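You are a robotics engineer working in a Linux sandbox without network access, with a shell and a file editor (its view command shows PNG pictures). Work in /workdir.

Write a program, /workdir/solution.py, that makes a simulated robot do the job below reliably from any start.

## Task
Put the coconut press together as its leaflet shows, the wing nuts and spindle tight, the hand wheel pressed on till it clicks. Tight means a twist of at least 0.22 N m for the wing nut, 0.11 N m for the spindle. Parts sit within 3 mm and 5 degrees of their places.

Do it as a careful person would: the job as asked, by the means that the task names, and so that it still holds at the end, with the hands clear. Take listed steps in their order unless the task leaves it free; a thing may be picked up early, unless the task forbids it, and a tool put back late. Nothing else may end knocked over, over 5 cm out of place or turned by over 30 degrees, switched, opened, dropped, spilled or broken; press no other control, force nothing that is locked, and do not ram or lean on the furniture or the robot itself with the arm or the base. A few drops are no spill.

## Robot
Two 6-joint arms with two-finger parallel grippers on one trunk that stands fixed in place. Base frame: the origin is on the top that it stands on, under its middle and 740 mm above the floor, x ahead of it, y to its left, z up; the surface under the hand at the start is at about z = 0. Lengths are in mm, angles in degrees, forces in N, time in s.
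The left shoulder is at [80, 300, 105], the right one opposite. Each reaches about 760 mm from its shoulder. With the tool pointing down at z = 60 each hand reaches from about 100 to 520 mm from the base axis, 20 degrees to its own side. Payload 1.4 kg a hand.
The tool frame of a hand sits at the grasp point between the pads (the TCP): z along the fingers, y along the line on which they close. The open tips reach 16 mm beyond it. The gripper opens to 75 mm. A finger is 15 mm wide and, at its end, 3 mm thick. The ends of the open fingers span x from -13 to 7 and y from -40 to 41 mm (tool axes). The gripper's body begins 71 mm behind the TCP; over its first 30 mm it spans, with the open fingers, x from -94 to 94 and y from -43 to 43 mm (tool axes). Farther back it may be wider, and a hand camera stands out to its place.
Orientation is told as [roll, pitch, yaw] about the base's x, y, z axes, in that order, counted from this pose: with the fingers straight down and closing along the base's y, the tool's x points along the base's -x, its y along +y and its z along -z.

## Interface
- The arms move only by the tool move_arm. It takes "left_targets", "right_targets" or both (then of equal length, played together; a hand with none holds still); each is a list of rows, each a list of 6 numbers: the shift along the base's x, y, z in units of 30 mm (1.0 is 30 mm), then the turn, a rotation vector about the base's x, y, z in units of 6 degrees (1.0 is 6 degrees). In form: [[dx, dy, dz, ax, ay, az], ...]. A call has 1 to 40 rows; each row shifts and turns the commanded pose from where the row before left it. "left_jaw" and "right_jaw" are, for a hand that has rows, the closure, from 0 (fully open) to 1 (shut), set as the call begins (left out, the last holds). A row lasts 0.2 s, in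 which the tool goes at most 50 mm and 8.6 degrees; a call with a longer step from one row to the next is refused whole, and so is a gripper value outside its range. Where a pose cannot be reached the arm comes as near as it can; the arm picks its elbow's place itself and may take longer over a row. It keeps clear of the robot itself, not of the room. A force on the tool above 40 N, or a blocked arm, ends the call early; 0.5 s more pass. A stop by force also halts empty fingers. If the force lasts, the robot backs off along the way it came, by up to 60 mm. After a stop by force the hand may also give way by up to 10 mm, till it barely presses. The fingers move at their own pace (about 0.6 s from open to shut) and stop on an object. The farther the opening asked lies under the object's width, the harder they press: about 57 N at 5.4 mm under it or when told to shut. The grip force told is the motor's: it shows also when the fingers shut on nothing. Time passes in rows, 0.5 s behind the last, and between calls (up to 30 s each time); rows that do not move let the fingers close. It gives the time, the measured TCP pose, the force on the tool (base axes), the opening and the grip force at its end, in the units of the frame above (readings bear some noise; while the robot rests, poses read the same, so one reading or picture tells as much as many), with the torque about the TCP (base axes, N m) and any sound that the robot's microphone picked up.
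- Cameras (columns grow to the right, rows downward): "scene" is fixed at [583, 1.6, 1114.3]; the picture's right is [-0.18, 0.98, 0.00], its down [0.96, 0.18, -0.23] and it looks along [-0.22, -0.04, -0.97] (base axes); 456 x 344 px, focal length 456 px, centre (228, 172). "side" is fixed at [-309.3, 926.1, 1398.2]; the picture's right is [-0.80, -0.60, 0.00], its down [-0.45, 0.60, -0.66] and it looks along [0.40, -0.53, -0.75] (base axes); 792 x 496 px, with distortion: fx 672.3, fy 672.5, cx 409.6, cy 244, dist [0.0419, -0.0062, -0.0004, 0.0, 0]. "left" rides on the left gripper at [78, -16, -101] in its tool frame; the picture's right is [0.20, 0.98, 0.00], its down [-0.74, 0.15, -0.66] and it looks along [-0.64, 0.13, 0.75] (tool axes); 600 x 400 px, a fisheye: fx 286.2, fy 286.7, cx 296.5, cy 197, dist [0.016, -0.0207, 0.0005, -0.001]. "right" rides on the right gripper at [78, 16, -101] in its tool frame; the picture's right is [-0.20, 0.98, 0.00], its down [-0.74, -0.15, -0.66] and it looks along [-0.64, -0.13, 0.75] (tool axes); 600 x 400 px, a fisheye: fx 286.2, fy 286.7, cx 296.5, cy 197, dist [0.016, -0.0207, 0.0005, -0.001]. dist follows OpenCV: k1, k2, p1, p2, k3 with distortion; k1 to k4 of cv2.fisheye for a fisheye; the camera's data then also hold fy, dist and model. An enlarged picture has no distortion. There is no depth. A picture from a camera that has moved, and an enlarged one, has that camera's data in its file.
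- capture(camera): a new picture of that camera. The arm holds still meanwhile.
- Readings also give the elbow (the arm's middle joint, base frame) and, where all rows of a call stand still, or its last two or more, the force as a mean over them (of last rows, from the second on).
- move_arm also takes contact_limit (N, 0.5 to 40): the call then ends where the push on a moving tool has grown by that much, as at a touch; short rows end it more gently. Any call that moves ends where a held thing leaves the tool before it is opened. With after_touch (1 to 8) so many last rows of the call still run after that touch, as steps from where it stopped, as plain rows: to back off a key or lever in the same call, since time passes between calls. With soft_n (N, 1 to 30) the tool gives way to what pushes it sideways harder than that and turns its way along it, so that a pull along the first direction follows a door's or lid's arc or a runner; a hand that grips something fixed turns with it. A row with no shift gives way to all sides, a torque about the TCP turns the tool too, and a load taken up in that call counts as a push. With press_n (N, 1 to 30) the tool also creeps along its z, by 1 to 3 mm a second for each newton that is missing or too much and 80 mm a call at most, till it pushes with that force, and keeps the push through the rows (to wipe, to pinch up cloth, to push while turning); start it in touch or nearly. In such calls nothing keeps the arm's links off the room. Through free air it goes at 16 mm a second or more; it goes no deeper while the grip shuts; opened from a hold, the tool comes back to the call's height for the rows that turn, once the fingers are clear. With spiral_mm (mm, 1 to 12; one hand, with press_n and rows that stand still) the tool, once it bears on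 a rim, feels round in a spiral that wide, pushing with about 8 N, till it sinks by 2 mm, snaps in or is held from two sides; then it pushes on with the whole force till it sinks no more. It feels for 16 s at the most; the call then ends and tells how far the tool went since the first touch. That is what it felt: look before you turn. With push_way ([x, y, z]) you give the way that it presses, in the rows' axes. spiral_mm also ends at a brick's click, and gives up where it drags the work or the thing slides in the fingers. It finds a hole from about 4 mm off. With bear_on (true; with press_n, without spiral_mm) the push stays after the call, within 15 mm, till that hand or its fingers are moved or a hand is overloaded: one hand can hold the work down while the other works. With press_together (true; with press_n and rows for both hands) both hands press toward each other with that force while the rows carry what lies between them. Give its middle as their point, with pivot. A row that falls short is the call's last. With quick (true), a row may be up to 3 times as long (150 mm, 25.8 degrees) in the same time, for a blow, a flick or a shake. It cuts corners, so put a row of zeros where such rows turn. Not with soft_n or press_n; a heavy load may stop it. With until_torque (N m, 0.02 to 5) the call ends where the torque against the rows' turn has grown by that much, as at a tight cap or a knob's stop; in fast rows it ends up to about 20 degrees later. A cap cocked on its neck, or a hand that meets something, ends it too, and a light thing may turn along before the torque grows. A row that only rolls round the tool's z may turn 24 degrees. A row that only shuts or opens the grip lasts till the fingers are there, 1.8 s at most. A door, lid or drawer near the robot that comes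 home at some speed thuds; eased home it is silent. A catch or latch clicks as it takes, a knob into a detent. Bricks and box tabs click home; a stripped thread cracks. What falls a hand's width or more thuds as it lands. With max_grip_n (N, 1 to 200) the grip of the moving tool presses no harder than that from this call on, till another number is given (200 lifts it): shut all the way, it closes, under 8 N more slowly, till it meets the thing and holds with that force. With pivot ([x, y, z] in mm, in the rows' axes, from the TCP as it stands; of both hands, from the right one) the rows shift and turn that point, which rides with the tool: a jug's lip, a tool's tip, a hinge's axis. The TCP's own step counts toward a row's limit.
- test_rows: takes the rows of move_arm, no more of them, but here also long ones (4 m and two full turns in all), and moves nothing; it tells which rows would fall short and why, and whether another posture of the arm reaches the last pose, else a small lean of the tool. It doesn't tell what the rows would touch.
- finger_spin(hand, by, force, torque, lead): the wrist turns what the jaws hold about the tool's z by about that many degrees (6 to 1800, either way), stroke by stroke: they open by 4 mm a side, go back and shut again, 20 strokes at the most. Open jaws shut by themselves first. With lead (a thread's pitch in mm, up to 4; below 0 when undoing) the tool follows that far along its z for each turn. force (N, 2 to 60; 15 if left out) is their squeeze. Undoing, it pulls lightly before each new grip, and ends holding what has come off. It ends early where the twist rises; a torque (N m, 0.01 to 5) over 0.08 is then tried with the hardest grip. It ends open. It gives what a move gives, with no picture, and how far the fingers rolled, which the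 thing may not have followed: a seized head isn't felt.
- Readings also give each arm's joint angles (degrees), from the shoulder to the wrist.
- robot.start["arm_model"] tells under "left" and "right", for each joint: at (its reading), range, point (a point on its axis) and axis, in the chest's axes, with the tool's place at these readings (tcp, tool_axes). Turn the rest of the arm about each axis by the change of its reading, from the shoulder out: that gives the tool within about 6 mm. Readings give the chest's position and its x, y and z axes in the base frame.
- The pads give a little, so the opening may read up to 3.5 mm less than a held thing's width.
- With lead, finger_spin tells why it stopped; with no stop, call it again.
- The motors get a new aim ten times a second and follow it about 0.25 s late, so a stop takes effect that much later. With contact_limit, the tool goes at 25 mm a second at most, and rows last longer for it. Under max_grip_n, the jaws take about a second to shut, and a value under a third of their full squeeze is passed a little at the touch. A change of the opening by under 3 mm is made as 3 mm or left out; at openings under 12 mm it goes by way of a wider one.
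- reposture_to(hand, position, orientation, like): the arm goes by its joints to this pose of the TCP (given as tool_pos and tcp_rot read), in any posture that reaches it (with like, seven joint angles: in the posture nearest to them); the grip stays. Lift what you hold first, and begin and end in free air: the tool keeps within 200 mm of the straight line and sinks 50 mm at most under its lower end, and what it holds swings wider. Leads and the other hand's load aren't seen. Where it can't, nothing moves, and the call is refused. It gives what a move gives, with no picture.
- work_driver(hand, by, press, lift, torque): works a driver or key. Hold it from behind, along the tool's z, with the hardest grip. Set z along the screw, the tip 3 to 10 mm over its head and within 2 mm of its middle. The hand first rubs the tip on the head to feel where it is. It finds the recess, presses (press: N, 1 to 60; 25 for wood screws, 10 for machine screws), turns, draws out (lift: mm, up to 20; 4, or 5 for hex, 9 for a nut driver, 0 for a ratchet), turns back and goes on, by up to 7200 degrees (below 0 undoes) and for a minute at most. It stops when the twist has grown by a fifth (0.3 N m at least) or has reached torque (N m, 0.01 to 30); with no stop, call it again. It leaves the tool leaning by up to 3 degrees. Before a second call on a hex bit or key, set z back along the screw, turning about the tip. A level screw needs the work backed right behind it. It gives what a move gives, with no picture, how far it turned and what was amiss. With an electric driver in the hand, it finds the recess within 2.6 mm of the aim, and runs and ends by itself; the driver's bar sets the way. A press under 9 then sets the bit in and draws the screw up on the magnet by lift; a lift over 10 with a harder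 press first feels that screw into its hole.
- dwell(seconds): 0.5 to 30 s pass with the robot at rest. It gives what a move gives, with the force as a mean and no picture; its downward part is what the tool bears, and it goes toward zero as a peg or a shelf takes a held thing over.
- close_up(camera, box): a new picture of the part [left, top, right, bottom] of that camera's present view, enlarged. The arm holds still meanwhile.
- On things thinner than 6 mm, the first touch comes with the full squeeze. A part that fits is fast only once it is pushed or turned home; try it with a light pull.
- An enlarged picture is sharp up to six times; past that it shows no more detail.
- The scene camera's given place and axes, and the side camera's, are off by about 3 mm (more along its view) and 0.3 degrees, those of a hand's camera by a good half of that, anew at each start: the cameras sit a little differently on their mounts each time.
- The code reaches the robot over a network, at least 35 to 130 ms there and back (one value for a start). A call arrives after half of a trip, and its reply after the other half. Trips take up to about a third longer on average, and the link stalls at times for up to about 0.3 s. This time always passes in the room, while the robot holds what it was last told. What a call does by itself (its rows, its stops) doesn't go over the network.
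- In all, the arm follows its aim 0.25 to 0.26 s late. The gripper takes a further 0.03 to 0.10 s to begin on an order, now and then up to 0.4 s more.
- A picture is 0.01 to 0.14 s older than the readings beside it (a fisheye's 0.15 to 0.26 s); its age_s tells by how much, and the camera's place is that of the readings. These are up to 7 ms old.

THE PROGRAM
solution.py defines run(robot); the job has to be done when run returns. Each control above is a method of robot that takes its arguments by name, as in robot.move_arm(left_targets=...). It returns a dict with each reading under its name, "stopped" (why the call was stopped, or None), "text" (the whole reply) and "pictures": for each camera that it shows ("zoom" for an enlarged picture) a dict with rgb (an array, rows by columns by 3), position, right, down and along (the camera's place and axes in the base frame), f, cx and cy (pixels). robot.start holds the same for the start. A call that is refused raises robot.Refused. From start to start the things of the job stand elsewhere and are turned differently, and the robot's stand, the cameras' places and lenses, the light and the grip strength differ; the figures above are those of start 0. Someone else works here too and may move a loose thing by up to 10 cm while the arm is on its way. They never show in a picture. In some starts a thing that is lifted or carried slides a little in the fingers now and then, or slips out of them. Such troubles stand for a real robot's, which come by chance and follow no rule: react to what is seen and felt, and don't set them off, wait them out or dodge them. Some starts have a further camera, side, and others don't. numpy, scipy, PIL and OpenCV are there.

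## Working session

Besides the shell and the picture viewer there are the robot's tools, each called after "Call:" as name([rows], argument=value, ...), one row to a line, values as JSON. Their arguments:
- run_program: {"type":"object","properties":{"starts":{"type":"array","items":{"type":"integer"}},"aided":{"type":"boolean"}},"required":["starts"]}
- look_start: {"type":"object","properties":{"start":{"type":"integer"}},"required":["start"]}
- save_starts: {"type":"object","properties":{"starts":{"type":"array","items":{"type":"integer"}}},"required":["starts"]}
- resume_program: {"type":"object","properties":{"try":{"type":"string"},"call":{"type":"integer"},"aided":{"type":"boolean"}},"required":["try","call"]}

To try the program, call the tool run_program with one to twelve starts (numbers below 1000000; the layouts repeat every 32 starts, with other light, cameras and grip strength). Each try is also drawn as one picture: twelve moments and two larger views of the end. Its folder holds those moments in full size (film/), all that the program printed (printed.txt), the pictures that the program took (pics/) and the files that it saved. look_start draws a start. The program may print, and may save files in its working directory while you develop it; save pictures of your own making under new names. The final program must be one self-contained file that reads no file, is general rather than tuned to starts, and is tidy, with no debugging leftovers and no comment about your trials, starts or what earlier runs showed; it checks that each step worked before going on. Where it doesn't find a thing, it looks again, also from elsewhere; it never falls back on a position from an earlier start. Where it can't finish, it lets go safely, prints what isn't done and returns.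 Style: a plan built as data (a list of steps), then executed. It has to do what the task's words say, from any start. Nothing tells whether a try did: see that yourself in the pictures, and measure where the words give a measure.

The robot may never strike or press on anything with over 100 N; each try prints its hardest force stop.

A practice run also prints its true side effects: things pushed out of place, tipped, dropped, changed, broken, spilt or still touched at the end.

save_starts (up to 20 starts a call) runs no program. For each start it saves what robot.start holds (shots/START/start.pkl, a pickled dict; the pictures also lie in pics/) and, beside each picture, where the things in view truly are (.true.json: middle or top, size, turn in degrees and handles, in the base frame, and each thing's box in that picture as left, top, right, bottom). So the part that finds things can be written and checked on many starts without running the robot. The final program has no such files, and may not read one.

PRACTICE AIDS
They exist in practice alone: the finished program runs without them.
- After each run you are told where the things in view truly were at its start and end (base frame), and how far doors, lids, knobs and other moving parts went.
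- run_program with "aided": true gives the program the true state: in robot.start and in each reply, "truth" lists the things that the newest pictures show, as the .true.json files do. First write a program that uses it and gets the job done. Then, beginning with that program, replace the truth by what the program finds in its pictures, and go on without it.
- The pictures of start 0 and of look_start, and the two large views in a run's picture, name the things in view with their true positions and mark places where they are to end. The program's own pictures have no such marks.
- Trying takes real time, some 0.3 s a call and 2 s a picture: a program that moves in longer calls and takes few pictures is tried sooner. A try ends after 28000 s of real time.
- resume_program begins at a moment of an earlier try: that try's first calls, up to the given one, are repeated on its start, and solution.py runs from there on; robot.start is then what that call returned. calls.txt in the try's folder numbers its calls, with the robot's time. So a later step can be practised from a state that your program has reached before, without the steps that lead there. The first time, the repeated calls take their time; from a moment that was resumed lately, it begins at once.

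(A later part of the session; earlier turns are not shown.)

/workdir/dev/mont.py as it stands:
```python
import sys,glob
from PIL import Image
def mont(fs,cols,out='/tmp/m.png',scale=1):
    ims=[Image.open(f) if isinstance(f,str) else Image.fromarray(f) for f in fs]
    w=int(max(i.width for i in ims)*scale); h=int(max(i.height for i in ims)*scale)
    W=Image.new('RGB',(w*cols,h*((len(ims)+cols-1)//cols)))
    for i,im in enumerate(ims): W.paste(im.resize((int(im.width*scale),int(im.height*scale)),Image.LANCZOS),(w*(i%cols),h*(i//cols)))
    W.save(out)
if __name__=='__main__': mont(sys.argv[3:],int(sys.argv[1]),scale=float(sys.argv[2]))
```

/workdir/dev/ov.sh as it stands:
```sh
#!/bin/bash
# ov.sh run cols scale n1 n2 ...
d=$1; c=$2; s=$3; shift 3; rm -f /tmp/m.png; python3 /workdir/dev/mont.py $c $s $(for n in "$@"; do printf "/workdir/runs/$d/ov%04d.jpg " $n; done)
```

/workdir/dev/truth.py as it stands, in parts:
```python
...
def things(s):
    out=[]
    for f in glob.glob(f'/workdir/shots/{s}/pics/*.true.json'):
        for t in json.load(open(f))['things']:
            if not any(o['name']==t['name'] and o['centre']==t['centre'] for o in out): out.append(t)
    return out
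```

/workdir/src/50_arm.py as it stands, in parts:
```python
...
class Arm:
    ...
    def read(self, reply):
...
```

```bash
cd /workdir && cat src/30_view.py; dev/ov.sh 031_start67 3 0.7 7 31 84 85 161 162
```

```text
# ---------------------------------------------------------------- pictures

class View:
    """One picture with its lens; pose is the camera's frame (right, down, along) as told."""

    def __init__(self, picture):
        self.f = np.array([picture["f"], picture.get("fy", picture["f"])])
        self.centre = np.array([picture["cx"], picture["cy"]]) - 0.5
        self.dist, self.fisheye = picture.get("dist"), picture.get("model") == "fisheye"
        u, _, v = np.linalg.svd(np.c_[picture["right"], picture["down"], picture["along"]])
        self.pose = frame(picture["position"], u @ v)
        self._develop(picture["rgb"].astype(np.float32))

    def _develop(self, rgb):
        self.rgb, self.size = rgb, np.array(rgb.shape[1::-1])
        level = np.log(rgb * np.float32(110 / max(np.percentile(rgb[::4, ::4], 75), 20)) + 22)
        grey = level.mean(2)
        tone = np.dstack([grey, 1.2 * (level[..., 0] - level[..., 2]), 1.6 * (level[..., 1] - grey)])
        self.tone = cv2.GaussianBlur(tone, (0, 0), 0.7)
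        self._strength, self._halved = None, None

    def halved(self, times=1):
        """The same view with half as many pixels each way."""
        if times <= 0 or self.size.min() < 80:
            return self
        if self._halved is None:
            small = self._halved = copy.copy(self)
            small.f, small.centre = self.f / 2, self.centre / 2
            small._develop(cv2.pyrDown(self.rgb))
        return self._halved.halved(times - 1)

    def colours(self):
        level = np.log(cv2.GaussianBlur(self.rgb, (0, 0), 0.6) + 8)
        red, green, blue = np.moveaxis(level, 2, 0)
        grey = level.mean(2)
        detail = cv2.blur(np.abs(grey - cv2.blur(grey, (5, 5))).clip(0, 0.12), (13, 13))
        return np.dstack([red - blue, green - (red + blue) / 2, grey, detail])

    def project(self, points):
        """Pixels of points that are given in the camera's frame."""
        xy, z, k = points[..., :2], points[..., 2:], self.dist
        if self.fisheye:
            r = np.linalg.norm(xy, axis=-1, keepdims=True) + 1e-9
            t = np.arctan2(r, z).clip(0, 1.45)
            uv = xy / r * t * (1 + t * t * (k[0] + t * t * (k[1] + t * t * (k[2] + t * t * k[3]))))
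        else:
            uv = xy / np.maximum(z, 1e-3)
            if k is not None:
                r2 = (uv ** 2).sum(-1, keepdims=True).clip(0, 2)
                uv = (uv * (1 + r2 * (k[0] + r2 * (k[1] + r2 * k[4])) + 2 * (uv @ [k[3], k[2]])[..., None])
                      + r2 * np.array([k[3], k[2]]))
        return uv * self.f + self.centre

    def shows(self, points, margin=3):
        uv = self.project(points)
        inside = ((uv > margin) & (uv < self.size - 1 - margin)).all(-1) & (points[..., 2] > 10)
        if self.fisheye:
            inside &= unit(points)[..., 2] > 0.5
        return inside

    def slopes(self, points):
        """How the pixels move with the points (n x 2 x 3)."""
        uv = self.project(points)
        return np.stack([(self.project(points + 0.01 * e) - uv) / 0.01 for e in (X, Y, Z)], -1)

    def sample(self, image, uv):
        shape = uv.shape[:-1]
        uv = uv.reshape(-1, 2).astype(np.float32)
        uv = np.vstack([uv, np.zeros((-len(uv) % 512, 2), np.float32)]).reshape(-1, 512, 2)
        out = cv2.remap(image, uv, None, cv2.INTER_LINEAR, borderMode=cv2.BORDER_REPLICATE)
        return out.reshape(-1, *image.shape[2:])[:np.prod(shape)].reshape(*shape, *image.shape[2:])

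    def find_edges(self, uv, normals, reach):
        """For each pixel, how far along its normal the likeliest edge lies, and how clear that is."""
        s = np.arange(-np.ceil(1.6 * reach + 2), np.ceil(1.6 * reach + 2) + 0.1, 0.5)
        along = normals[:, ::-1] * [1, -1]
        line = uv[:, None] + s[:, None] * normals[:, None]
        tone = sum(self.sample(self.tone, line + t * along[:, None]) for t in (-1.4, 0, 1.4)) / 3
        step = np.linalg.norm(tone[:, 2:] - tone[:, :-2], axis=2)
        s, mid = s[2:-2], step[:, 1:-1]
        peak = (mid >= step[:, :-2]) & (mid > step[:, 2:])
        merit = np.where(peak, mid / (mid + 0.12) * np.exp(-0.5 * (s / reach) ** 2), 0)
        k, rows = merit.argmax(1), np.arange(len(uv))
        a, b, c = step[rows, k], step[rows, k + 1], step[rows, k + 2]
        offset = s[k] + 0.25 * ((a - c) / np.minimum(a - 2 * b + c, -1e-6)).clip(-1, 1)
        return offset, np.where(peak[rows, k], ((b - 0.015) / 0.04).clip(0, 1), 0)

    def strength(self):
        """Edge strength above its surroundings, for eight directions of the normal, spread over a few pixels."""
        if self._strength is None:
            gx, gy = (cv2.Sobel(self.tone, cv2.CV_32F, *d) / 8 for d in ((1, 0), (0, 1)))
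            xx, xy, yy = (cv2.GaussianBlur((a * b).sum(2), (0, 0), 0.8) for a, b in ((gx, gx), (gx, gy), (gy, gy)))
            size = np.sqrt(xx + yy + 1e-12)
            clear, maps = ((size - 0.015) / (size + 0.05)).clip(0), []
            for a in np.arange(8) * np.pi / 4:
                m = clear * (((xx - yy) * float(np.cos(a)) + 2 * xy * float(np.sin(a))) / size ** 2).clip(0) ** 2
                m = cv2.GaussianBlur(m, (0, 0), 1.2)
                maps.append(m - 0.8 * cv2.blur(m, (25, 25)))
            self._strength = np.array(maps)
        return self._strength

    def score(self, uv, normals):
        """Mean edge strength under sets of pixels (... x n x 2) with the given normals (n x 2)."""
        way = np.round(np.arctan2(normals[..., 1], normals[..., 0]) * 8 / np.pi).astype(int) % 8
        u, v = np.moveaxis(np.round(uv).astype(int), -1, 0)
        inside = (u >= 0) & (u < self.size[0]) & (v >= 0) & (v < self.size[1])
        return (self.strength()[way, v * inside, u * inside] * inside).mean(-1)

    def edges_of(self, shape, pose, spacing):
        """The edges of a shape at pose that face the camera: points (camera frame), normals, edge numbers."""
        eye = inv(pose)[:3, 3]
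        points, ways, edge = shape.outline(eye)
        seen = apply(pose, points)
        step = self.project(seen + 0.1 * ways @ pose[:3, :3].T) - self.project(seen)
        run = np.cumsum(np.linalg.norm(step, axis=1).clip(0, 1) * 10 * shape.STEP / spacing)
        keep = np.flatnonzero((np.diff(np.floor(run), prepend=0) > 0) & self.shows(seen))
        keep = keep[~shape.hides(points[keep], eye)]
        return seen[keep], unit(step[keep])[:, ::-1] * [1, -1], edge[keep]

    def motion(self, points, pivot):
        """How pixels move when their points are nudged about the pivot (n x 2 x 6)."""
        slopes = self.slopes(points)
        return np.concatenate([slopes, np.radians(np.cross((points - pivot)[:, None], slopes))], 2)


class Screen:
    """What stands in a camera's way, in its frame: placed shapes and balls (x, y, z, radius)."""

    def __init__(self, shapes, balls):
        self.shapes, self.balls = [(shape, inv(pose)) for shape, pose in shapes], balls

    def hides(self, points):
        length = np.linalg.norm(points, axis=1, keepdims=True)
        centres, radii = self.balls[:, :3], self.balls[:, 3]
        along = ((points / length) @ centres.T).clip(0, length)
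        square = (centres ** 2).sum(1) - 2 * along * ((points / length) @ centres.T) + along ** 2
        hidden = (square < radii ** 2).any(1)
        for shape, back in self.shapes:
            hidden[~hidden] = shape.hides(apply(back, points[~hidden]), back[:3, 3])
        return hidden


class Fit:
    """Shapes that belong together, laid on the edges of a picture.

    pose is their frame in the camera's; spread is its covariance before the picture was seen.
    """
    MODEL_ERROR = 0.25

    def __init__(self, view, members, pose, screen):
        self.view, self.members, self.pose, self.screen = view, members, pose, screen
        self.count, self.match, self.H, self.pull = 0, 0.0, np.zeros((6, 6)), np.zeros(6)
        self.share = 0.0                            # how much of the first shape is in sight

    def visible(self, view, pose, spacing=3.0):
        placed = [(shape, pose @ offset) for shape, offset in self.members]
        found = []
        for k, (shape, where) in enumerate(placed):
            points, normals, edge = view.edges_of(shape, where, spacing)
            keep = ~Screen(placed[:k] + placed[k + 1:], np.zeros((0, 4))).hides(points)
            found.append((points[keep], normals[keep], edge[keep] + 1000 * k))
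        points, normals, edge = (np.concatenate(column) for column in zip(*found))
        keep = ~self.screen.hides(points)
        self.share = keep.sum() / max(len(keep), 1) * view.shows(apply(pose, self.members[0][0].corners), 0).mean()
        return points[keep], normals[keep], edge[keep]

    def rank(self, poses, shifts):
        """The poses, each under the shift that suits it best, from the best match to the worst."""
        size = self.members[0][0].radius * self.view.f[0] / np.linalg.norm(self.pose[:3, 3])
        view, found = self.view.halved(int(np.log2(max(size / 36, 1)))), []
        for pose in poses:
            points, normals, _ = self.visible(view, pose)
            if len(points) > 8:
                scores = view.score(view.project(points + shifts[:, None]), normals) / (1 + 15 / len(points))
                found.append((scores.max(), shifted(pose, shifts[scores.argmax()])))
        return [pose for _, pose in sorted(found, key=lambda entry: -entry[0])]

    def search(self, spread):
        """Try many poses at random, from coarse to fine."""
        values, vectors = np.linalg.eigh(spread)
        root, random = vectors * np.sqrt(values.clip(0)), np.random.default_rng(0)
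        points, normals, _ = self.visible(self.view, self.pose, 8)
        if len(points) < 5:
            return
        motion = np.einsum("ni,nij->nj", normals, self.view.motion(points, self.pose[:3, 3]))
        wobble, taken = np.sqrt(((motion @ root) ** 2).sum(1).mean()), np.zeros(6)
        extent = np.ptp(self.view.project(points), axis=0).max()
        share = 1.0
        while share * wobble > 1.2:
            view = self.view.halved(int(np.log2(max(min(share * wobble / 2.5, extent / 50), 1))))
            points, normals, _ = self.visible(view, self.pose)
            if len(points) < 5:
                return
            pick = random.permutation(len(points))[:260]
            points, normals = points[pick].astype(np.float32), normals[pick]
            tries = random.normal(size=(2400 if share == 1 else 1000, 6)) * 1.2 * share
            tries[0] = 0
            moves = np.einsum("nij,kj->kni", view.motion(points, self.pose[:3, 3]), tries @ root.T, optimize=True)
            scores = view.score(view.project(points) + moves, normals)
            scores = (scores + 0.01) * np.exp(-((tries + taken) ** 2).sum(1) / 120)
            step = tries[scores.argmax()]
            self.pose, taken, share = nudge(self.pose, root @ step), taken + step, share / 2.5

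    def refine(self, spread):
        """Least squares on the nearest edges; each edge may lie a little off the model."""
        view, prior, start = self.view, np.linalg.inv(spread + 1e-4 * np.eye(6)), self.pose
        for round_, reach in enumerate((3, 2.2, 1.6, 1.4)):
            if round_ % 2 == 0:
                points, normals, edge = self.visible(view, self.pose)
                if len(points) < 12:
                    return
                local, edge = apply(inv(self.pose), points), np.unique(edge, return_inverse=True)[1]
            points = apply(self.pose, local)
            offset, clear = view.find_edges(view.project(points), normals, reach)
            A = np.einsum("ni,nij->nj", normals, view.motion(points, self.pose[:3, 3]))
            weight = clear / (1 + (offset / reach) ** 2) ** 2
            play = self.MODEL_ERROR * view.f[0] / np.linalg.norm(self.pose[:3, 3]) + 0.15
            sums = np.zeros((edge.max() + 1, 8))
            np.add.at(sums, edge, weight[:, None] * np.c_[A, offset, np.ones(len(A))])
            shared = sums[:, :6].T / (sums[:, 7] + play ** -2)
            self.H = A.T @ (weight[:, None] * A) - shared @ sums[:, :6]
            self.pull = A.T @ (weight * offset) - shared @ sums[:, 6]
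            step = np.linalg.solve(self.H + prior, self.pull + prior @ between(self.pose, start))
            self.pose, self.pull = nudge(self.pose, step), self.pull - self.H @ step
        self.count = len(points)
        self.match = np.mean(clear * (np.abs(offset - A @ step) < 0.9 + play))

    def surprise(self, pose, spread):
        """The squared distance of the fit from an expected pose, in standard deviations."""
        pull = self.H @ between(pose, self.pose) + self.pull
        return pull @ np.linalg.solve(self.H + self.H @ spread @ self.H + 1e-3 * np.eye(6), pull)
```

View /tmp/m.png

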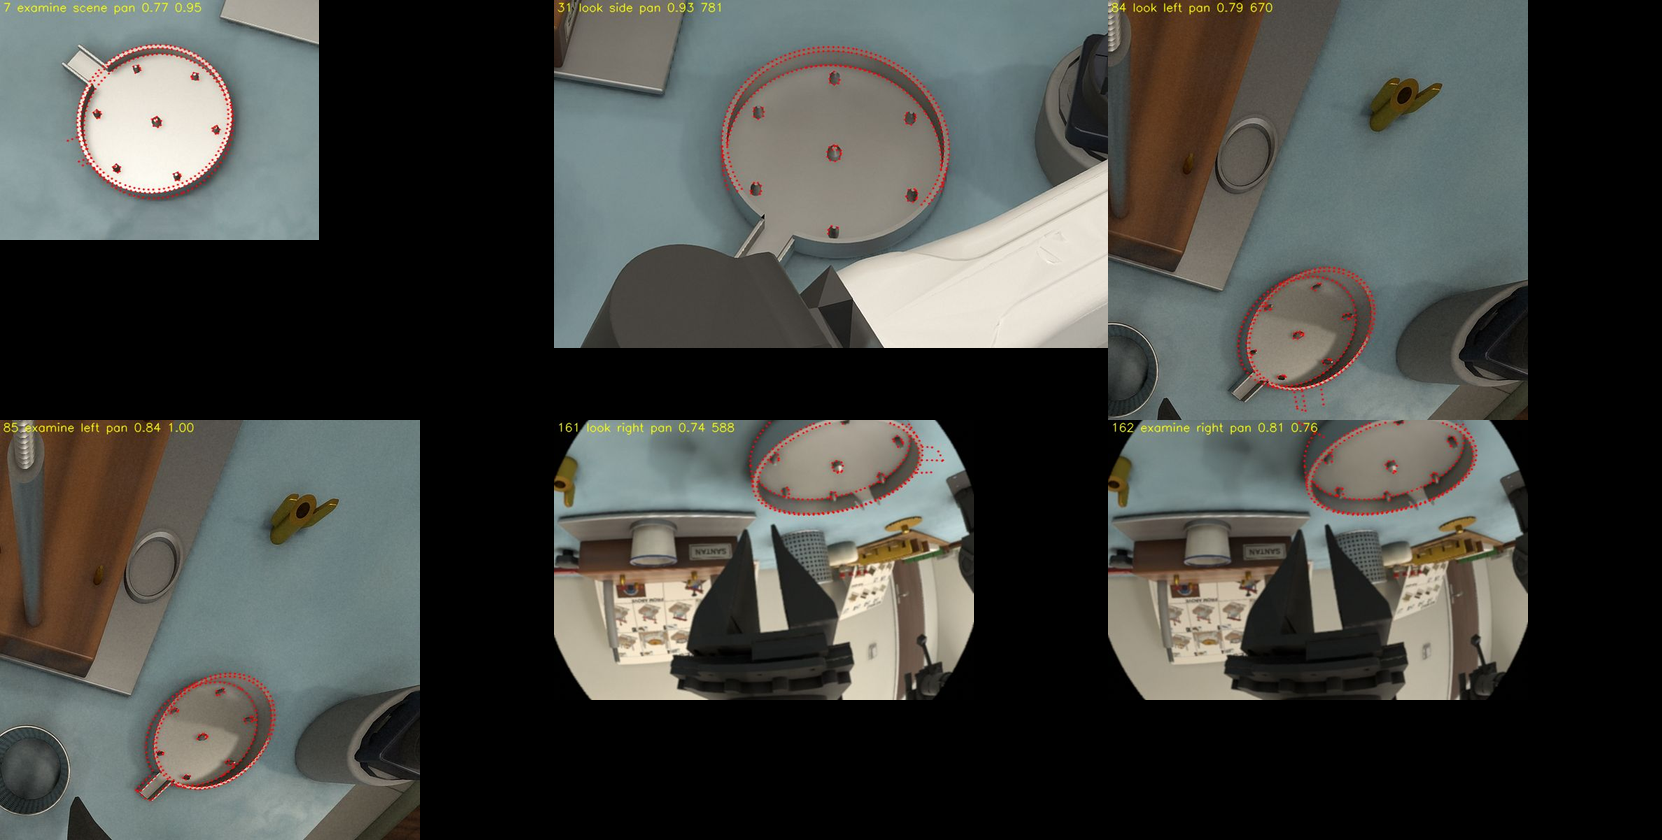

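```bash
cd /workdir && cat dev/lib.py dev/planall.py dev/truth.py; cat src/50_arm.py
```

```text
import sys,pickle,glob,time; sys.path.insert(0,'/workdir/dev')
for f in sorted(glob.glob('/workdir/src/*.py')): exec(compile(open(f).read(),f,'exec'))
import truth
from mont import mont
np.set_printoptions(precision=2,suppress=True,linewidth=220)
NM={'press stand':'stand','drip pan':'pan','sieve disc':'sieve','pulp bag':'bag','press cylinder':'cylinder','piston':'piston','enamel beaker':'beaker','spindle block':'block','wing nut':'nut','crossbar':'crossbar','hand wheel':'wheel','spindle':'spindle','press leaflet':'leaflet'}
def truepose(t):
    if t['name']=='press leaflet': return flat(*t['centre'][:2],t['yaw']+90)
    return flat(*t['centre'][:2],t['yaw'])@frame((0,{'press stand':26.3,'drip pan':16}.get(t['name'],0),0))
def trace(*a,**k): pass
class Fake:
    Refused=Exception
    def __init__(s,start): s.start=start
    def capture(s,camera): return {'pictures':{camera:s.start['pictures'][camera]}}
def start(s): return pickle.load(open(f'/workdir/shots/{s}/start.pkl','rb'))
import json
from PIL import Image
def pic(run,n,cam=None):
    f=[f for f in glob.glob(f'/workdir/runs/{run}/pics/%03d_*.png'%n) if cam is None or cam in f][0]
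    d=json.load(open(f[:-4]+'.json')); d['rgb']=np.array(Image.open(f).convert('RGB')); return d
def over(fit,scale=2,spacing=5,box=None):
    im=fit.view.rgb.clip(0,255).astype(np.uint8); im=cv2.resize(im,None,fx=scale,fy=scale,interpolation=cv2.INTER_CUBIC)
    for u,v in (fit.view.project(fit.visible(fit.view,fit.pose,spacing)[0])+.5)*scale-.5: cv2.circle(im,(int(u*16),int(v*16)),14,(255,0,0),-1,cv2.LINE_AA,4)
    return im if box is None else im[int(box[1]*scale):int(box[3]*scale),int(box[0]*scale):int(box[2]*scale)]
def mock(s,cls=None):
    w=(cls or Job)(Fake(start(s))); W=w.world; nuts=['first nut','second nut']
    for t in truth.things(s):
        if t['name'] in NM:
            n=NM[t['name']]; n=nuts.pop(0) if n=='nut' else n
            T=truepose(t); W.stand_up(W[n],W[n].kind.rests[0],T[0,3],T[1,3],yaw_of(T),1)
    if not W["leaflet"].known: W.stand_up(W["leaflet"],frame(),644,W["stand"].pose()[1,3]+20,0,1)
    for a,turn in zip(w.arms,(45,0)): a.q=REST+turn*np.eye(6)[0]; a.calibrated=True
    return w
# planall.py half run...: plan every step offline from the 'begun' checkpoints; prints merits (direct, or relay>onward)
exec(open('/workdir/dev/off.py').read())
import os
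def world_of(run):
    w=load(run,'begun'); W=w.world; s=int(run.split('start')[1]); w.__class__=Job
    for a in w.arms: a.barred=[]; a.heard=''; a.opening=75
    if run<'031':
        F=World(Fake(start(s%32))); F['stand'].put(W['stand'].pose(),[1]*6); F.find(F.fixed[0],[F['leaflet']]); W['leaflet'].put(F['leaflet'].pose(),[1]*6); W.note_clutter()
    return w
def plan(w,only=None):
    W=w.world; out=[]
    for st in PLAN:
        th=W[st.part]
        if not th.known: out.append(st.part[:3]+':?')
        elif not only or st.part in only:
            c=w.choose(st); txt='%.1f'%c.merit
            if c.merit<=1.6:
                f,rel=w.relay(st); txt+='/r%.1f'%f.merit
                if f.merit>0: th.put(rel.offset,[1]*6); txt+='>%.1f'%w.choose(st).merit
            if c.merit<2.2: out.append(st.part[:3]+':'+txt)
        w.suppose_seated(st)
        if st.pitch and (not only or st.part in only):
            m=max(w.swing_for(a,st).merit for a in w.arms)
            if m<1.3: out.append('swing:%.1f'%m)
            th.put(st.offset,[1]*6,W[st.support])
    return ' '.join(out)
if __name__=='__main__':
    runs=sorted(os.path.basename(os.path.dirname(f)) for r in sys.argv[2].split(',') for f in glob.glob('/workdir/runs/%s*/cp_begun.pkl'%r))
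    for run in runs[int(sys.argv[1])::2]:
        t=time.time()
        try: print(run,int(run.split('start')[1])%32,plan(world_of(run),sys.argv[3:]),'%.0fs'%(time.time()-t),flush=True)
        except Exception as e: print(run,'ERR',traceback.format_exc()[-300:])
import json,glob
def things(s):
    out=[]
    for f in glob.glob(f'/workdir/shots/{s}/pics/*.true.json'):
        for t in json.load(open(f))['things']:
            if not any(o['name']==t['name'] and o['centre']==t['centre'] for o in out): out.append(t)
    return out
# ---------------------------------------------------------------- the arms

LINKS, BEND, TCP = np.array([264.0, 252.25, 73.98]), 13.755, np.array([44.0, 0.0, 166.33])
LOW, HIGH = np.array([-145, -88, 25, -88, -88, -118.0]), np.array([145, 118, 175, 88, 88, 118.0])
OPENING, DOWN = 75.0, np.diag([-1.0, 1, -1])
REST = np.array([0, -45, 135, -25, 0, 0.0])
PARKED = {"left": REST + [45, 0, 0, 0, 0, 0], "right": REST}


def chain(q, base, links=LINKS):
    """Tool frames, wrist frames and the places of shoulder, elbow and wrist hinge, for joint angles q.

    The joints are: turn of the arm, shoulder, elbow, wrist pitch, wrist side, roll.
    """
    swing = spin(2, q[..., 0])
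    pitch = [q[..., 1], q[..., 1] + q[..., 2] - BEND, q[..., 1] + q[..., 2] + q[..., 3]]
    points = [base + 20 * swing[..., 0]]
    for angle, length in zip(pitch, links):
        R = swing @ spin(1, angle)
        points.append(points[-1] + length * R[..., 2])
    tool = R @ spin(0, q[..., 4]) @ spin(2, q[..., 5])
    return frame(points[3] + tool @ TCP, tool), frame(points[3], R), points[:3]


def joints_for(T, base):
    """Joint angles for tool frames; NaN where they are out of reach."""
    W = T[..., :3, 3] - T[..., :3, :3] @ TCP - base
    swing = np.degrees(np.arctan2(W[..., 1], W[..., 0]))
    M = spin(2, -swing) @ T[..., :3, :3]
    pitch = (np.arctan2(M[..., 0, 2], M[..., 2, 2]) + np.pi / 2) % (2 * np.pi) - np.pi / 2
    r = np.hypot(W[..., 0], W[..., 1]) - 20 - LINKS[2] * np.sin(pitch)
    z = W[..., 2] - LINKS[2] * np.cos(pitch)
    with np.errstate(invalid="ignore"):
        bend = np.arccos((r * r + z * z - LINKS[0] ** 2 - LINKS[1] ** 2) / (2 * LINKS[0] * LINKS[1]))
    lean = np.arctan2(r, z) - np.arctan2(LINKS[1] * np.sin(bend), LINKS[0] + LINKS[1] * np.cos(bend))
    lean, bend, pitch = np.degrees([lean, bend, pitch])
    return np.stack([swing, lean, bend + BEND, pitch - lean - bend - BEND,
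                     np.degrees(np.arcsin(-M[..., 1, 2].clip(-1, 1))),
                     np.degrees(np.arctan2(M[..., 1, 0], M[..., 1, 1]))], -1)


class Drag:
    """How far the motors' aims have to lead the joints, for friction and for the load in the hand.

    The state holds corrections to the width and to the middle of each joint's dead band,
    the offset of the robot's own commanded pose from the aim, and the load in kg.
    """
    BAND, BAND_PER_TORQUE = np.array([0.46, 0.5, 0.47, 1.05, 1.01, 0.8]), np.array([0, 0.15, 0.14, 0.26, 0.29, 0])
    DROOP, STIFFNESS = np.array([0, 0.02, 0.04, 0.06, 0, 0]), np.array([100, 100, 90, 8, 8, 8.0])
    DRIFT = np.repeat([0.005, 0.03, 0.12, 0.02, 0], [6, 6, 3, 3, 1])

    def __init__(self, arm):
        self.arm, self.x = arm, np.zeros(19)
        self.P = np.diag(np.repeat([0.12, 0.12, 0.6, 0.15, 0], [6, 6, 3, 3, 1]) ** 2)

    def model(self, q, way):
        """The usual lead of joints that turn that way at q, and how it depends on the state."""
        torques, J = self.arm.weight_torques(*q), self.arm.levers(q)[1]
        usual = way * (self.BAND + self.BAND_PER_TORQUE * np.abs(torques)) - self.DROOP * torques
        return usual, np.c_[np.diag(way), np.eye(6), inv(np.vstack([np.radians(J[:3]), J[3:]])), self.give(q, 9.81 * Z)]

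    def give(self, q, force, point=np.zeros(3)):
        """The further lead at which a point of the tool exerts a force."""
        T, J = self.arm.levers(q)
        return np.degrees(J.T @ np.r_[force, np.cross(T[:3, :3] @ point, force)] / 1000 / self.STIFFNESS)

    def lead(self, q, way):
        usual, H = self.model(q, way * np.ones(6))
        return usual + H @ self.x

    def band(self, q, share=1.0):
        return self.lead(q, -share), self.lead(q, share)

    def reset(self, at, value, sigma):
        self.x[at], self.P[at], self.P[:, at] = value, 0, 0
        self.P[at, at] = np.square(sigma)

    def carry(self, load):
        self.reset(18, load, load)

    def learn(self, q, way, lead):
        """Take in the lead with which the joints that were turned have come to rest in free air."""
        self.P += np.diag(self.DRIFT ** 2)
        H, miss = self.model(q, way)[1][way != 0], (lead - self.lead(q, way))[way != 0]
        surprise = miss @ np.linalg.solve(H @ self.P @ H.T + 0.23 ** 2 * np.eye(len(miss)), miss)
        trace("drag", surprise, miss, self.arm.force) if surprise > 25 else None
        if surprise > 45 and np.linalg.norm(self.arm.force) < 10:      # the robot has bent the path round itself
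            self.P[12:18, 12:18] += np.diag(np.repeat([7, 2.5], 3) ** 2)
        spread = H @ self.P @ H.T
        noise = np.maximum(0.23 ** 2, miss ** 2 / 5 - np.diag(spread))
        gain = self.P @ H.T @ inv(spread + np.diag(noise))
        self.x, self.P = self.x + gain @ miss, self.P - gain @ H @ self.P
        aim = joints_for(nudge(chain(self.arm.aim, self.arm.base)[0], -self.x[12:18]), self.arm.base)
        if not np.isnan(aim).any():
            self.arm.aim, self.x[12:18] = aim, 0


class Arm:
    """One arm: where its tool truly is, and moves that allow for the friction in its soft joints."""
    ERRORS = np.r_[1, 1.5, 1.5, 2.5, 2.5, 2.5,                 # zero points of the joints
                   0.02, 0.08, 0.08, 0.4, 0.4, 0.2,            # sag per N m
                   0.06, 0.03, 0.03, 0.05, 0.06, 0.06,         # backlash
                   4, 3, 2, 0.3, 0.5, 0.01,                    # place of the base
                   1.2, 1.2, 0.8]                              # link lengths
    BACKLASH = np.array([0.13, 0.02, 0.01, 0.05, 0.14, 0.1])
    WANDER = np.array([0.6, 0.6, 0.6, 0.13, 0.13, 0.13])
    JERK = np.array([0.07, 0.2, 0.25, 0.15, 0.13, 0.13])       # scatter of a small step

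    def __init__(self, robot, name, belief):
        self.robot, self.name, self.belief = robot, name, belief
        axes = robot.start["arm_model"][name]["point"]
        self.base = np.array(robot.start["chest position"]) + [axes[0][0], axes[0][1], axes[1][2]]
        self.keys = [name + " joints", name + " wander"]
        belief.restart(self.keys[0], self.ERRORS)
        belief.restart(self.keys[1], self.WANDER)
        self.slack, self.q, self.other, self.calibrated = np.zeros(6), None, None, False
        self.held, self.opening, self.heard = None, OPENING, ""
        self.barred = []                                               # tool poses that did not work
        self.read(robot.start)
        self.aim, self.drag = self.q.copy(), Drag(self)
        self.camera = Thing(belief, name).put(inv(self.told) @ View(robot.start["pictures"][name]).pose,
                                              [1.8, 1.8, 1.8, 0.22, 0.22, 0.22], self)
        eye, along = self.camera.local[:3, 3], self.camera.local[:3, 2]
        self.camera_balls = np.vstack([row_of_balls((-15, 0, -120), eye - 15 * along, 8, 7),
                                       [(*(eye - 10 * along), 20)]])

    def read(self, reply):
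        get = lambda key: reply[f"{self.name}_{key}"]
        roll, pitch, yaw = get("tcp_rot")
        self.told = frame(get("tool_pos"), spin(2, yaw) @ spin(1, pitch) @ spin(0, roll) @ DOWN)
        self.gap, self.squeeze = get("finger_gap"), get("grip_force")
        self.force = np.array(reply.get(self.name + "_mean force", get("force")))
        self.torque, self.reply = np.array(get("ft_torque")), reply
        self.heard += str(reply.get("heard", ""))
        self.passed(joints_for(self.told, self.base))

    def passed(self, q):
        if self.q is not None:
            self.slack = (self.slack + (q - self.q) / 0.2).clip(-1, 1)
            keep = np.exp(-(np.abs(q - self.q) @ [6, 6, 5, 4, 3, 1.5]) / 200)
            self.belief.loosen(self.keys[1], self.WANDER * np.sqrt(1 - keep ** 2), keep)
        self.q = q

    def levers(self, q):
        """Tool frame, and its motion per radian of each joint (6 x 6; mm and radians)."""
        T, wrist, (shoulder, elbow, hinge) = chain(q, self.base)
        axes = np.array([Z, wrist[:3, 1], wrist[:3, 1], wrist[:3, 1], wrist[:3, 0], T[:3, 2]])
        pivots = np.array([self.base, shoulder, elbow, hinge, wrist[:3, 3], wrist[:3, 3]])
        return T, np.vstack([np.cross(axes, T[:3, 3] - pivots).T, axes.T])

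    @functools.lru_cache(8)
    def weight_torques(self, *q):
        T, J = self.levers(np.array(q))
        down = np.array([0, 0, -0.00981])
        torques = J.T @ np.r_[down, np.cross(T[:3, :3] @ [-35, 0, -110], down)]
        upper, fore = np.sin(np.radians([q[1], q[1] + q[2] - BEND]))
        return torques + [0, 1.67 * fore + 4.5 * upper, 1.67 * fore, 0, 0, 0]

    def pose(self, q=None):
        """Where the tool truly is when the motors read q."""
        q, e = self.q if q is None else q, self.belief[self.keys[0]]
        bent = q + e[:6] + e[6:12] * self.weight_torques(*q) - (self.BACKLASH + e[12:18]) * self.slack
        T = chain(bent, np.zeros(3), LINKS + e[24:])[0]
        return nudge(frame(self.base + e[18:21], rot(e[21:24])) @ T, self.belief[self.keys[1]])

    def readings_for(self, T):
        """The motor readings at which the tool truly is at T."""
        q = joints_for(T, self.base)
        for _ in range(4):
            if np.isnan(q).any():
                raise Trouble("out of reach")
            q = joints_for(nudge(chain(q, self.base)[0], between(self.pose(q), T)), self.base)
        if np.isnan(q).any():
            raise Trouble("out of reach")
        return q

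    @property
    def bias(self):
        """True joint angles less the readings."""
        return self.belief[self.keys[0]][:6]

    def ease(self, q):
        """How far true joint angles stay from their limits, in degrees (NaN counts as far beyond)."""
        wrist = chain(q, self.base)[1][..., :2, 3] - self.base[:2]
        room = np.minimum(q - self.bias - LOW, HIGH - q + self.bias).min(-1)
        return np.nan_to_num(np.minimum(room, (np.linalg.norm(wrist, axis=-1) - 90) / 4), nan=-99)

    def balls(self, q, gap):
        """The bulk of the arm for true joint angles q (one set or many); the last two are at the shoulder."""
        tool, wrist, (shoulder, elbow, hinge) = chain(q, self.base)
        links = [np.concatenate([a + (b - a) * t, np.full(a.shape[:-1] + (1,), 46)], -1)
                 for a, b in ((elbow, hinge), (shoulder, elbow)) for t in (1, 0.8, 0.6, 0.4, 0.2)]
        return np.concatenate([placed(tool, np.vstack([hand_balls(gap), self.camera_balls])),
                               placed(wrist, WRIST_BALLS), np.stack(links, -2)], -2)

    def bulk(self):
        """The bulk of the arm as it stands."""
        return self.balls(joints_for(self.pose(), self.base), self.gap)

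    def rows(self, aims):
        rows = []
        for last, aim in zip([self.aim, *aims], aims):
            for count in itertools.count(1):
                poses = chain(np.linspace(last, aim, count + 1), self.base)[0]
                steps = np.array([between(a, b) for a, b in zip(poses, poses[1:])])
                if (np.linalg.norm(steps.reshape(-1, 2, 3), axis=2) < [48, 8.4]).all():
                    break
            rows += (steps / [30, 30, 30, 6, 6, 6]).tolist()
        return rows

    def reaches(self, path):
        """Will the robot let the arm go through these readings, and on by the lead at their end?"""
        lead = self.drag.lead(path[-1], np.sign(path[-1] - self.q))
        rows = self.rows([*path, path[-1] + lead])[:40]
        return "short" not in self.robot.test_rows(**{self.name + "_targets": rows})["text"]

    def send(self, aims, gap=None, **options):
        """Play the motors' aims, one for each row; false if the robot stopped the move."""
        aims = np.clip(aims, LOW + 0.3, HIGH - 0.3)
        rows = self.rows(aims)
        if gap is not None:
            options[self.name + "_jaw"] = float(np.clip(1 - gap / OPENING, 0, 1))
        for start in range(0, len(rows), 40):
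            try:
                self.read(self.robot.move_arm(**{self.name + "_targets": rows[start:start + 40]}, **options))
            except self.robot.Refused as refusal:
                raise Trouble(f"the robot refused a move: {refusal}")
            if self.reply["stopped"]:
                trace("stopped", self.reply["stopped"])
                for arm in (self, self.other):
                    arm.halted(self.reply)
                return False
        self.aim = aims[-1]
        return True

    def halted(self, reply):
        """After a stop the robot aims both arms at where they stand."""
        self.drag.reset(np.arange(12, 18), 0, np.repeat([3, 0.8] if reply is self.reply else [0.6, 0.15], 3))
        self.read(reply)
        self.aim = self.q.copy()

    def follow(self, path, pace=36, wait=0, still=1, free=True, **options):
        """Move through the readings in path at pace (mm a row), each aim leading its joint by the friction.

        A move through free air also shows how large that lead has to be.
        """
        path = np.vstack([self.q, path])
        run = np.r_[0, np.cumsum(np.abs(np.diff(path, axis=0) * [7, 7, 6, 5, 5, 5]).max(1))]
        left, marks = 0.0, []
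        while left < run[-1] - 0.5 or not marks:
            marks.insert(0, run[-1] - left)
            left += min(pace, 2.5 + 0.9 * left, 6 + 0.8 * (run[-1] - left))
        aims, last, turned_at, way = [], self.q, self.q, np.zeros(6)
        offset = (self.aim - self.q).clip(*self.drag.band(self.q, 1.2))
        for point in np.array([np.interp(marks, run, path[:, j]) for j in range(6)]).T:
            moving = np.abs(point - last) > 0.04
            now = np.where(moving, np.sign(point - last), way)
            turned_at, last, way = np.where(now != way, last, turned_at), np.where(moving, point, last), now
            offset = np.where(moving, self.drag.lead(point, way), offset)
            aims.append(last + offset)
        self.passed(turned_at)
        done = self.send([self.aim] * wait + aims + aims[-1:] * still, **options)
        if done and free:
            self.drag.learn(self.q, way * (np.abs(last - turned_at) > 0.25), self.aim - self.q)
        return done

    def correction(self, goal, point, tolerance):
        """The joint step that best takes the tool to goal, judged at a point of the tool; and how far off it is.

        Each joint that moves adds a jerk of its own, so only those move that do more good than harm.
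        """
        T, J = self.levers(self.q)
        lever, now = T[:3, :3] @ point, self.pose()
        J = np.vstack([np.radians(J[:3] + np.cross(J[3:].T, lever).T), J[3:]]) / tolerance[:, None]
        miss = np.r_[apply(goal, point) - apply(now, point), between(now, goal)[3:]] / tolerance
        choices = []
        for moved in itertools.product((0, 1), repeat=6):
            A = J * moved
            step = np.linalg.solve(A.T @ A + 0.02 * np.eye(6), A.T @ miss)
            jerk = self.JERK * np.where(step * (self.aim - self.q) > 0, 1, 1.4)
            choices.append((((miss - A @ step) ** 2).sum() + ((A * jerk) ** 2).sum() * 0.7, *step))
        return np.array(min(choices)[1:]), np.abs(miss).max()

    def settle(self, goal, point, tolerance, tries=6):
        """Correct the tool's pose in free air; gives the number of steps, and the miss in multiples of tolerance."""
        for count in range(tries + 1):
            step, off = self.correction(goal, point, np.array(tolerance))
            if off < 1 or not step.any() or count == tries:
                trace("settle", count, np.r_[apply(goal, point) - apply(self.pose(), point), between(self.pose(), goal)[3:]])
                return count, off
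            self.glide(self.q + step, pace=10)

    def glide(self, path, **options):
        if not self.follow(path, **options):
            raise Trouble("the arm was stopped: " + self.reply["stopped"])

    def line(self, goal, spacing=15):
        """Readings along the straight way from here to goal."""
        start, way = self.pose(), between(self.pose(), goal)
        count = int(max(np.linalg.norm(way[:3]) / spacing, np.linalg.norm(way[3:]) / 10)) + 1
        return [self.readings_for(nudge(start, way * (k + 1) / count)) for k in range(count)]

    def push(self, q, force, point):
        """Press down with a point of the tool that rests at the readings q; false if the robot stopped the move.

        Where the soft wrist cannot give that much, the push slants away from it.
        """
        T, _, (_, _, hinge) = chain(q, self.base)
        away = unit((apply(T, point) - hinge) * [1, 1, 0])
        for slant in np.arange(0, 0.4, 0.02):
            aim = q + self.drag.lead(q, 0) + self.drag.give(q, force * (slant * away - Z), point)
            if aim[3] < min(HIGH[3], q[3] + 20):
                break
        return self.send([*np.linspace(self.aim, aim, 4)[1:], aim, aim])

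    def jaws(self, gap, rows=2, **options):
        """Set the fingers, with the arm at ease."""
        return self.send([self.q + (self.aim - self.q).clip(*self.drag.band(self.q, 0.7))] * rows, gap, **options)
```

```bash
cd /workdir && cat > /tmp/a.py <<'E'
exec(open('/workdir/dev/off.py').read())
for s in range(32):
    T=truth.things(s)
    g=lambda n:[(round(t['centre'][0]),round(t['centre'][1]),round(t['yaw'])) for t in T if t['name']==n]
    print(s,'stand',g('press stand'),'nuts',g('wing nut'),'sp',g('spindle'),'bl',g('spindle block'),'wh',g('hand wheel'))
E
python3 /tmp/a.py; grep -e "cmp.*nut" runs/031_start56/trace.txt | head -3;  grep -e "cmp.*nut" runs/031_start64/trace.txt | head -3; cat src/45_hand.py
```

```text
0 stand [(360, -46, -88)] nuts [(418, -414, -105), (588, -306, -75)] sp [(185, -444, -134)] bl [(310, -360, 90)] wh [(173, -358, -73)]
1 stand [(359, -235, 1)] nuts [(141, -329, -13), (294, -581, 90)] sp [(426, -588, -89)] bl [] wh [(177, -591, 21)]
2 stand [(321, -2, -97)] nuts [(383, -174, 116), (171, -209, -57)] sp [(302, -449, 163)] bl [(260, -310, 90)] wh [(427, -328, -38)]
3 stand [(387, -66, -85)] nuts [(214, -297, -11), (202, -142, 10)] sp [(475, -356, -162)] bl [(310, -360, 90)] wh [(429, -239, 113)]
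4 stand [(341, -133, -93)] nuts [(297, -530, -95), (378, -518, -8)] sp [(254, -302, -116)] bl [(260, -410, 90)] wh [(85, -472, -68)]
5 stand [(332, 38, 96)] nuts [(387, -275, 87), (469, -349, 116)] sp [(599, -207, 1)] bl [(310, -260, 90)] wh [(323, -364, -175)]
6 stand [(319, 37, -100)] nuts [(152, -148, -178), (413, -294, 0)] sp [(344, -340, -49)] bl [(260, -260, 90)] wh [(191, -376, -113)]
7 stand [(356, -253, 101)] nuts [(448, -457, -160), (214, -598, -112)] sp [(150, -579, -2)] bl [] wh [(445, -614, 117)]
8 stand [(412, -47, -85)] nuts [(166, -323, -11), (401, -231, 111)] sp [(480, -280, -103)] bl [(310, -360, 90)] wh [(398, -470, 47)]
9 stand [(338, -273, -93)] nuts [(651, -466, 28), (395, -594, -35)] sp [(145, -531, -180)] bl [] wh [(313, -682, -162)]
10 stand [(333, -149, -11)] nuts [(578, -577, 179), (424, -311, 163)] sp [(190, -546, 178)] bl [] wh [(397, -525, -124)]
11 stand [(368, -256, -90)] nuts [(437, -429, -5), (397, -583, 164)] sp [(176, -206, 157)] bl [] wh [(642, -603, 34)]
12 stand [(238, 5, -3)] nuts [(375, -309, 103), (284, -222, -120)] sp [(394, -411, 131)] bl [(260, -310, 90)] wh [(185, -314, 179)]
13 stand [(207, -100, -14)] nuts [(70, -466, -7), (357, -518, 71)] sp [(314, -411, -103)] bl [] wh [(468, -365, -70)]
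14 stand [(338, 52, -93)] nuts [(337, -227, -141), (472, -236, 11)] sp [(129, 78, 89)] bl [(260, -260, 90)] wh [(146, -360, 103)]
15 stand [(314, -16, -92)] nuts [(536, -246, -166), (49, -123, 31)] sp [(359, -290, -129)] bl [(260, -310, 90)] wh [(221, -394, 2)]
16 stand [(355, 57, 97)] nuts [(170, -262, -51), (471, -117, 93)] sp [(394, -265, 64)] bl [(355, -292, 80)] wh [(200, -334, 6)]
17 stand [(384, 40, -84)] nuts [(303, -335, 5), (448, -269, 104)] sp [(177, -195, 140)] bl [(310, -260, 90)] wh [(262, -169, 53)]
18 stand [(324, 98, -91)] nuts [(490, -223, -159), (363, -325, 92)] sp [(96, 73, -170)] bl [(260, -210, 90)] wh [(242, -311, -71)]
19 stand [(366, 57, -92)] nuts [(397, -144, -87), (440, -332, -88)] sp [(188, -248, -122)] bl [(310, -260, 90)] wh [(151, -161, 151)]
20 stand [(314, -46, 171)] nuts [(373, -229, -100), (393, -422, 102)] sp [(343, -434, -13)] bl [(260, -360, 90)] wh [(148, -425, -99)]
21 stand [(387, -174, -178)] nuts [(514, -581, -65), (343, -512, -168)] sp [(322, -427, 161)] bl [] wh [(444, -550, -173)]
22 stand [(287, -99, -172)] nuts [(187, -543, -168), (37, -149, 133)] sp [(458, -536, -123)] bl [] wh [(177, -304, 31)]
23 stand [(304, -65, 0)] nuts [(414, -246, -55), (451, -414, -95)] sp [(557, -312, -68)] bl [(310, -360, 90)] wh [(318, -444, -117)]
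24 stand [(397, -106, -103)] nuts [(147, -316, -107), (479, -383, 5)] sp [(626, -358, -81)] bl [(310, -410, 90)] wh [(392, -480, -176)]
25 stand [(268, 86, -178)] nuts [(95, -42, -168), (503, -329, 3)] sp [(611, -158, -68)] bl [(260, -210, 90)] wh [(384, -333, 70)]
26 stand [(277, -12, -89)] nuts [(459, -261, -106), (255, -228, 95)] sp [(387, -387, -143)] bl [(260, -310, 90)] wh [(166, -383, 164)]
27 stand [(413, -36, -90)] nuts [(396, -412, 99), (436, -332, 124)] sp [(199, -461, -109)] bl [(310, -360, 90)] wh [(191, -250, 38)]
28 stand [(246, -110, -168)] nuts [(361, -292, -14), (350, -435, 115)] sp [(27, -486, 128)] bl [] wh [(173, -510, -46)]
29 stand [(347, -51, -89)] nuts [(410, -322, 159), (407, -387, -155)] sp [(165, -126, 41)] bl [(260, -360, 90)] wh [(286, -451, -37)]
30 stand [(359, 66, -1)] nuts [(433, -257, -7), (440, -355, 150)] sp [(195, -274, 119)] bl [(310, -260, 90)] wh [(354, -353, 126)]
31 stand [(327, 104, -93)] nuts [(156, -185, -178), (465, -320, -27)] sp [(362, -266, -63)] bl [(260, -210, 90)] wh [(424, -112, 154)]
92 111 cmp first nut [149.37 -314.09 12.02] err [2.37 1.91 0.02] yaw 73.22 -107.00 lean 0.01 0 at 92
92 111 cmp second nut [481.27 -380.31 11.85] err [2.27 2.69 -0.15] yaw 5.20 5.00 lean 0.00 0 at 92
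460 471 cmp first nut [148.90 -314.60 11.92] err [1.90 1.40 -0.08] yaw 73.26 -107.00 lean 0.01 0 at 460
80 96 cmp first nut [591.79 -306.03 11.85] err [3.79 -0.03 -0.15] yaw -74.90 -75.00 lean 0.00 0 at 80
80 96 cmp second nut [422.89 -414.46 11.96] err [4.89 -0.46 -0.04] yaw 75.08 -105.00 lean 0.00 0 at 80
471 472 cmp first nut [591.63 -306.82 11.67] err [3.63 -0.82 -0.33] yaw -75.01 -75.00 lean 0.02 0 at 471
# ---------------------------------------------------------------- the robot's bulk, as balls (x, y, z, radius)

FINGER = np.array([(14.5, -8, 6.5, 3), (4, -14, 7, 4), (-2, -19, 7, 5), (-22, -32, 8, 8.5), (-40, -48, 9, 15),
                   (-50, -94, 9, 20), (-63, -96, 9, 24)])          # z, x from, x to, thickness


def finger_balls():
    """The finger on the +y side of shut jaws."""
    balls = []
    for z in (14.5, 11.5, 8, 4, 0, -5, -11, -18, -26, -35, -46, -60):
        low, high, thick = (np.interp(-z, -FINGER[:, 0], FINGER[:, k]) for k in (1, 2, 3))
        r = thick / 2
        count = int(np.ceil((high - low - thick) / max(thick, 4))) + 1
        balls += [(x, r, z, r) for x in np.linspace(low + r, high - r, count)]
    return np.array(balls)


def row_of_balls(a, b, radius, count):
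    return np.c_[np.linspace(a, b, count), np.full(count, radius)]


FINGER_BALLS = finger_balls()
PALM_BALLS = np.vstack([np.c_[box((-82, -56, -30, -4), (-33, -11, 11, 33), (-84,)), np.full(16, 16)],
                        row_of_balls((-44, 0, -110), (-44, 0, -166), 32, 3), [(-82, 0, -110, 16)]])
WRIST_BALLS = np.array([(-40, 0, -5, 38), (-72, 0, 0, 38), (-45, 0, -45, 34), (0, 0, -74, 42)])


def placed(T, balls):
    """Balls carried by a frame, or by each of several."""
    centres = balls[:, :3] @ np.swapaxes(T[..., :3, :3], -1, -2) + T[..., None, :3, 3]
    return np.concatenate([centres, np.broadcast_to(balls[:, 3:], centres.shape[:-1] + (1,))], -1)


def hand_balls(gap):
    finger = FINGER_BALLS + [0, gap / 2, 0, 0]
    return np.vstack([finger, finger * [1, -1, 1, 1], PALM_BALLS])


def make_fingers():
    """The edges of the open fingers that the hand's camera sees."""
    outer = ((8.2, 39.0, 12), (6.4, 42.5, -2), (9.3, 46.1, -24), (9.2, 54.5, -44))
    inner = ((-7, 37.5, 12), (-18.6, 37.5, -2), (-31.6, 37.5, -22), (-44, 37.5, -40))
    lines = [[(x, side * y, z) for x, y, z in line] for side in (-1, 1) for line in (outer, inner)]
    return Shape([], [box((-94, 6), (-43, 43), (-100, -71))], lines)
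```

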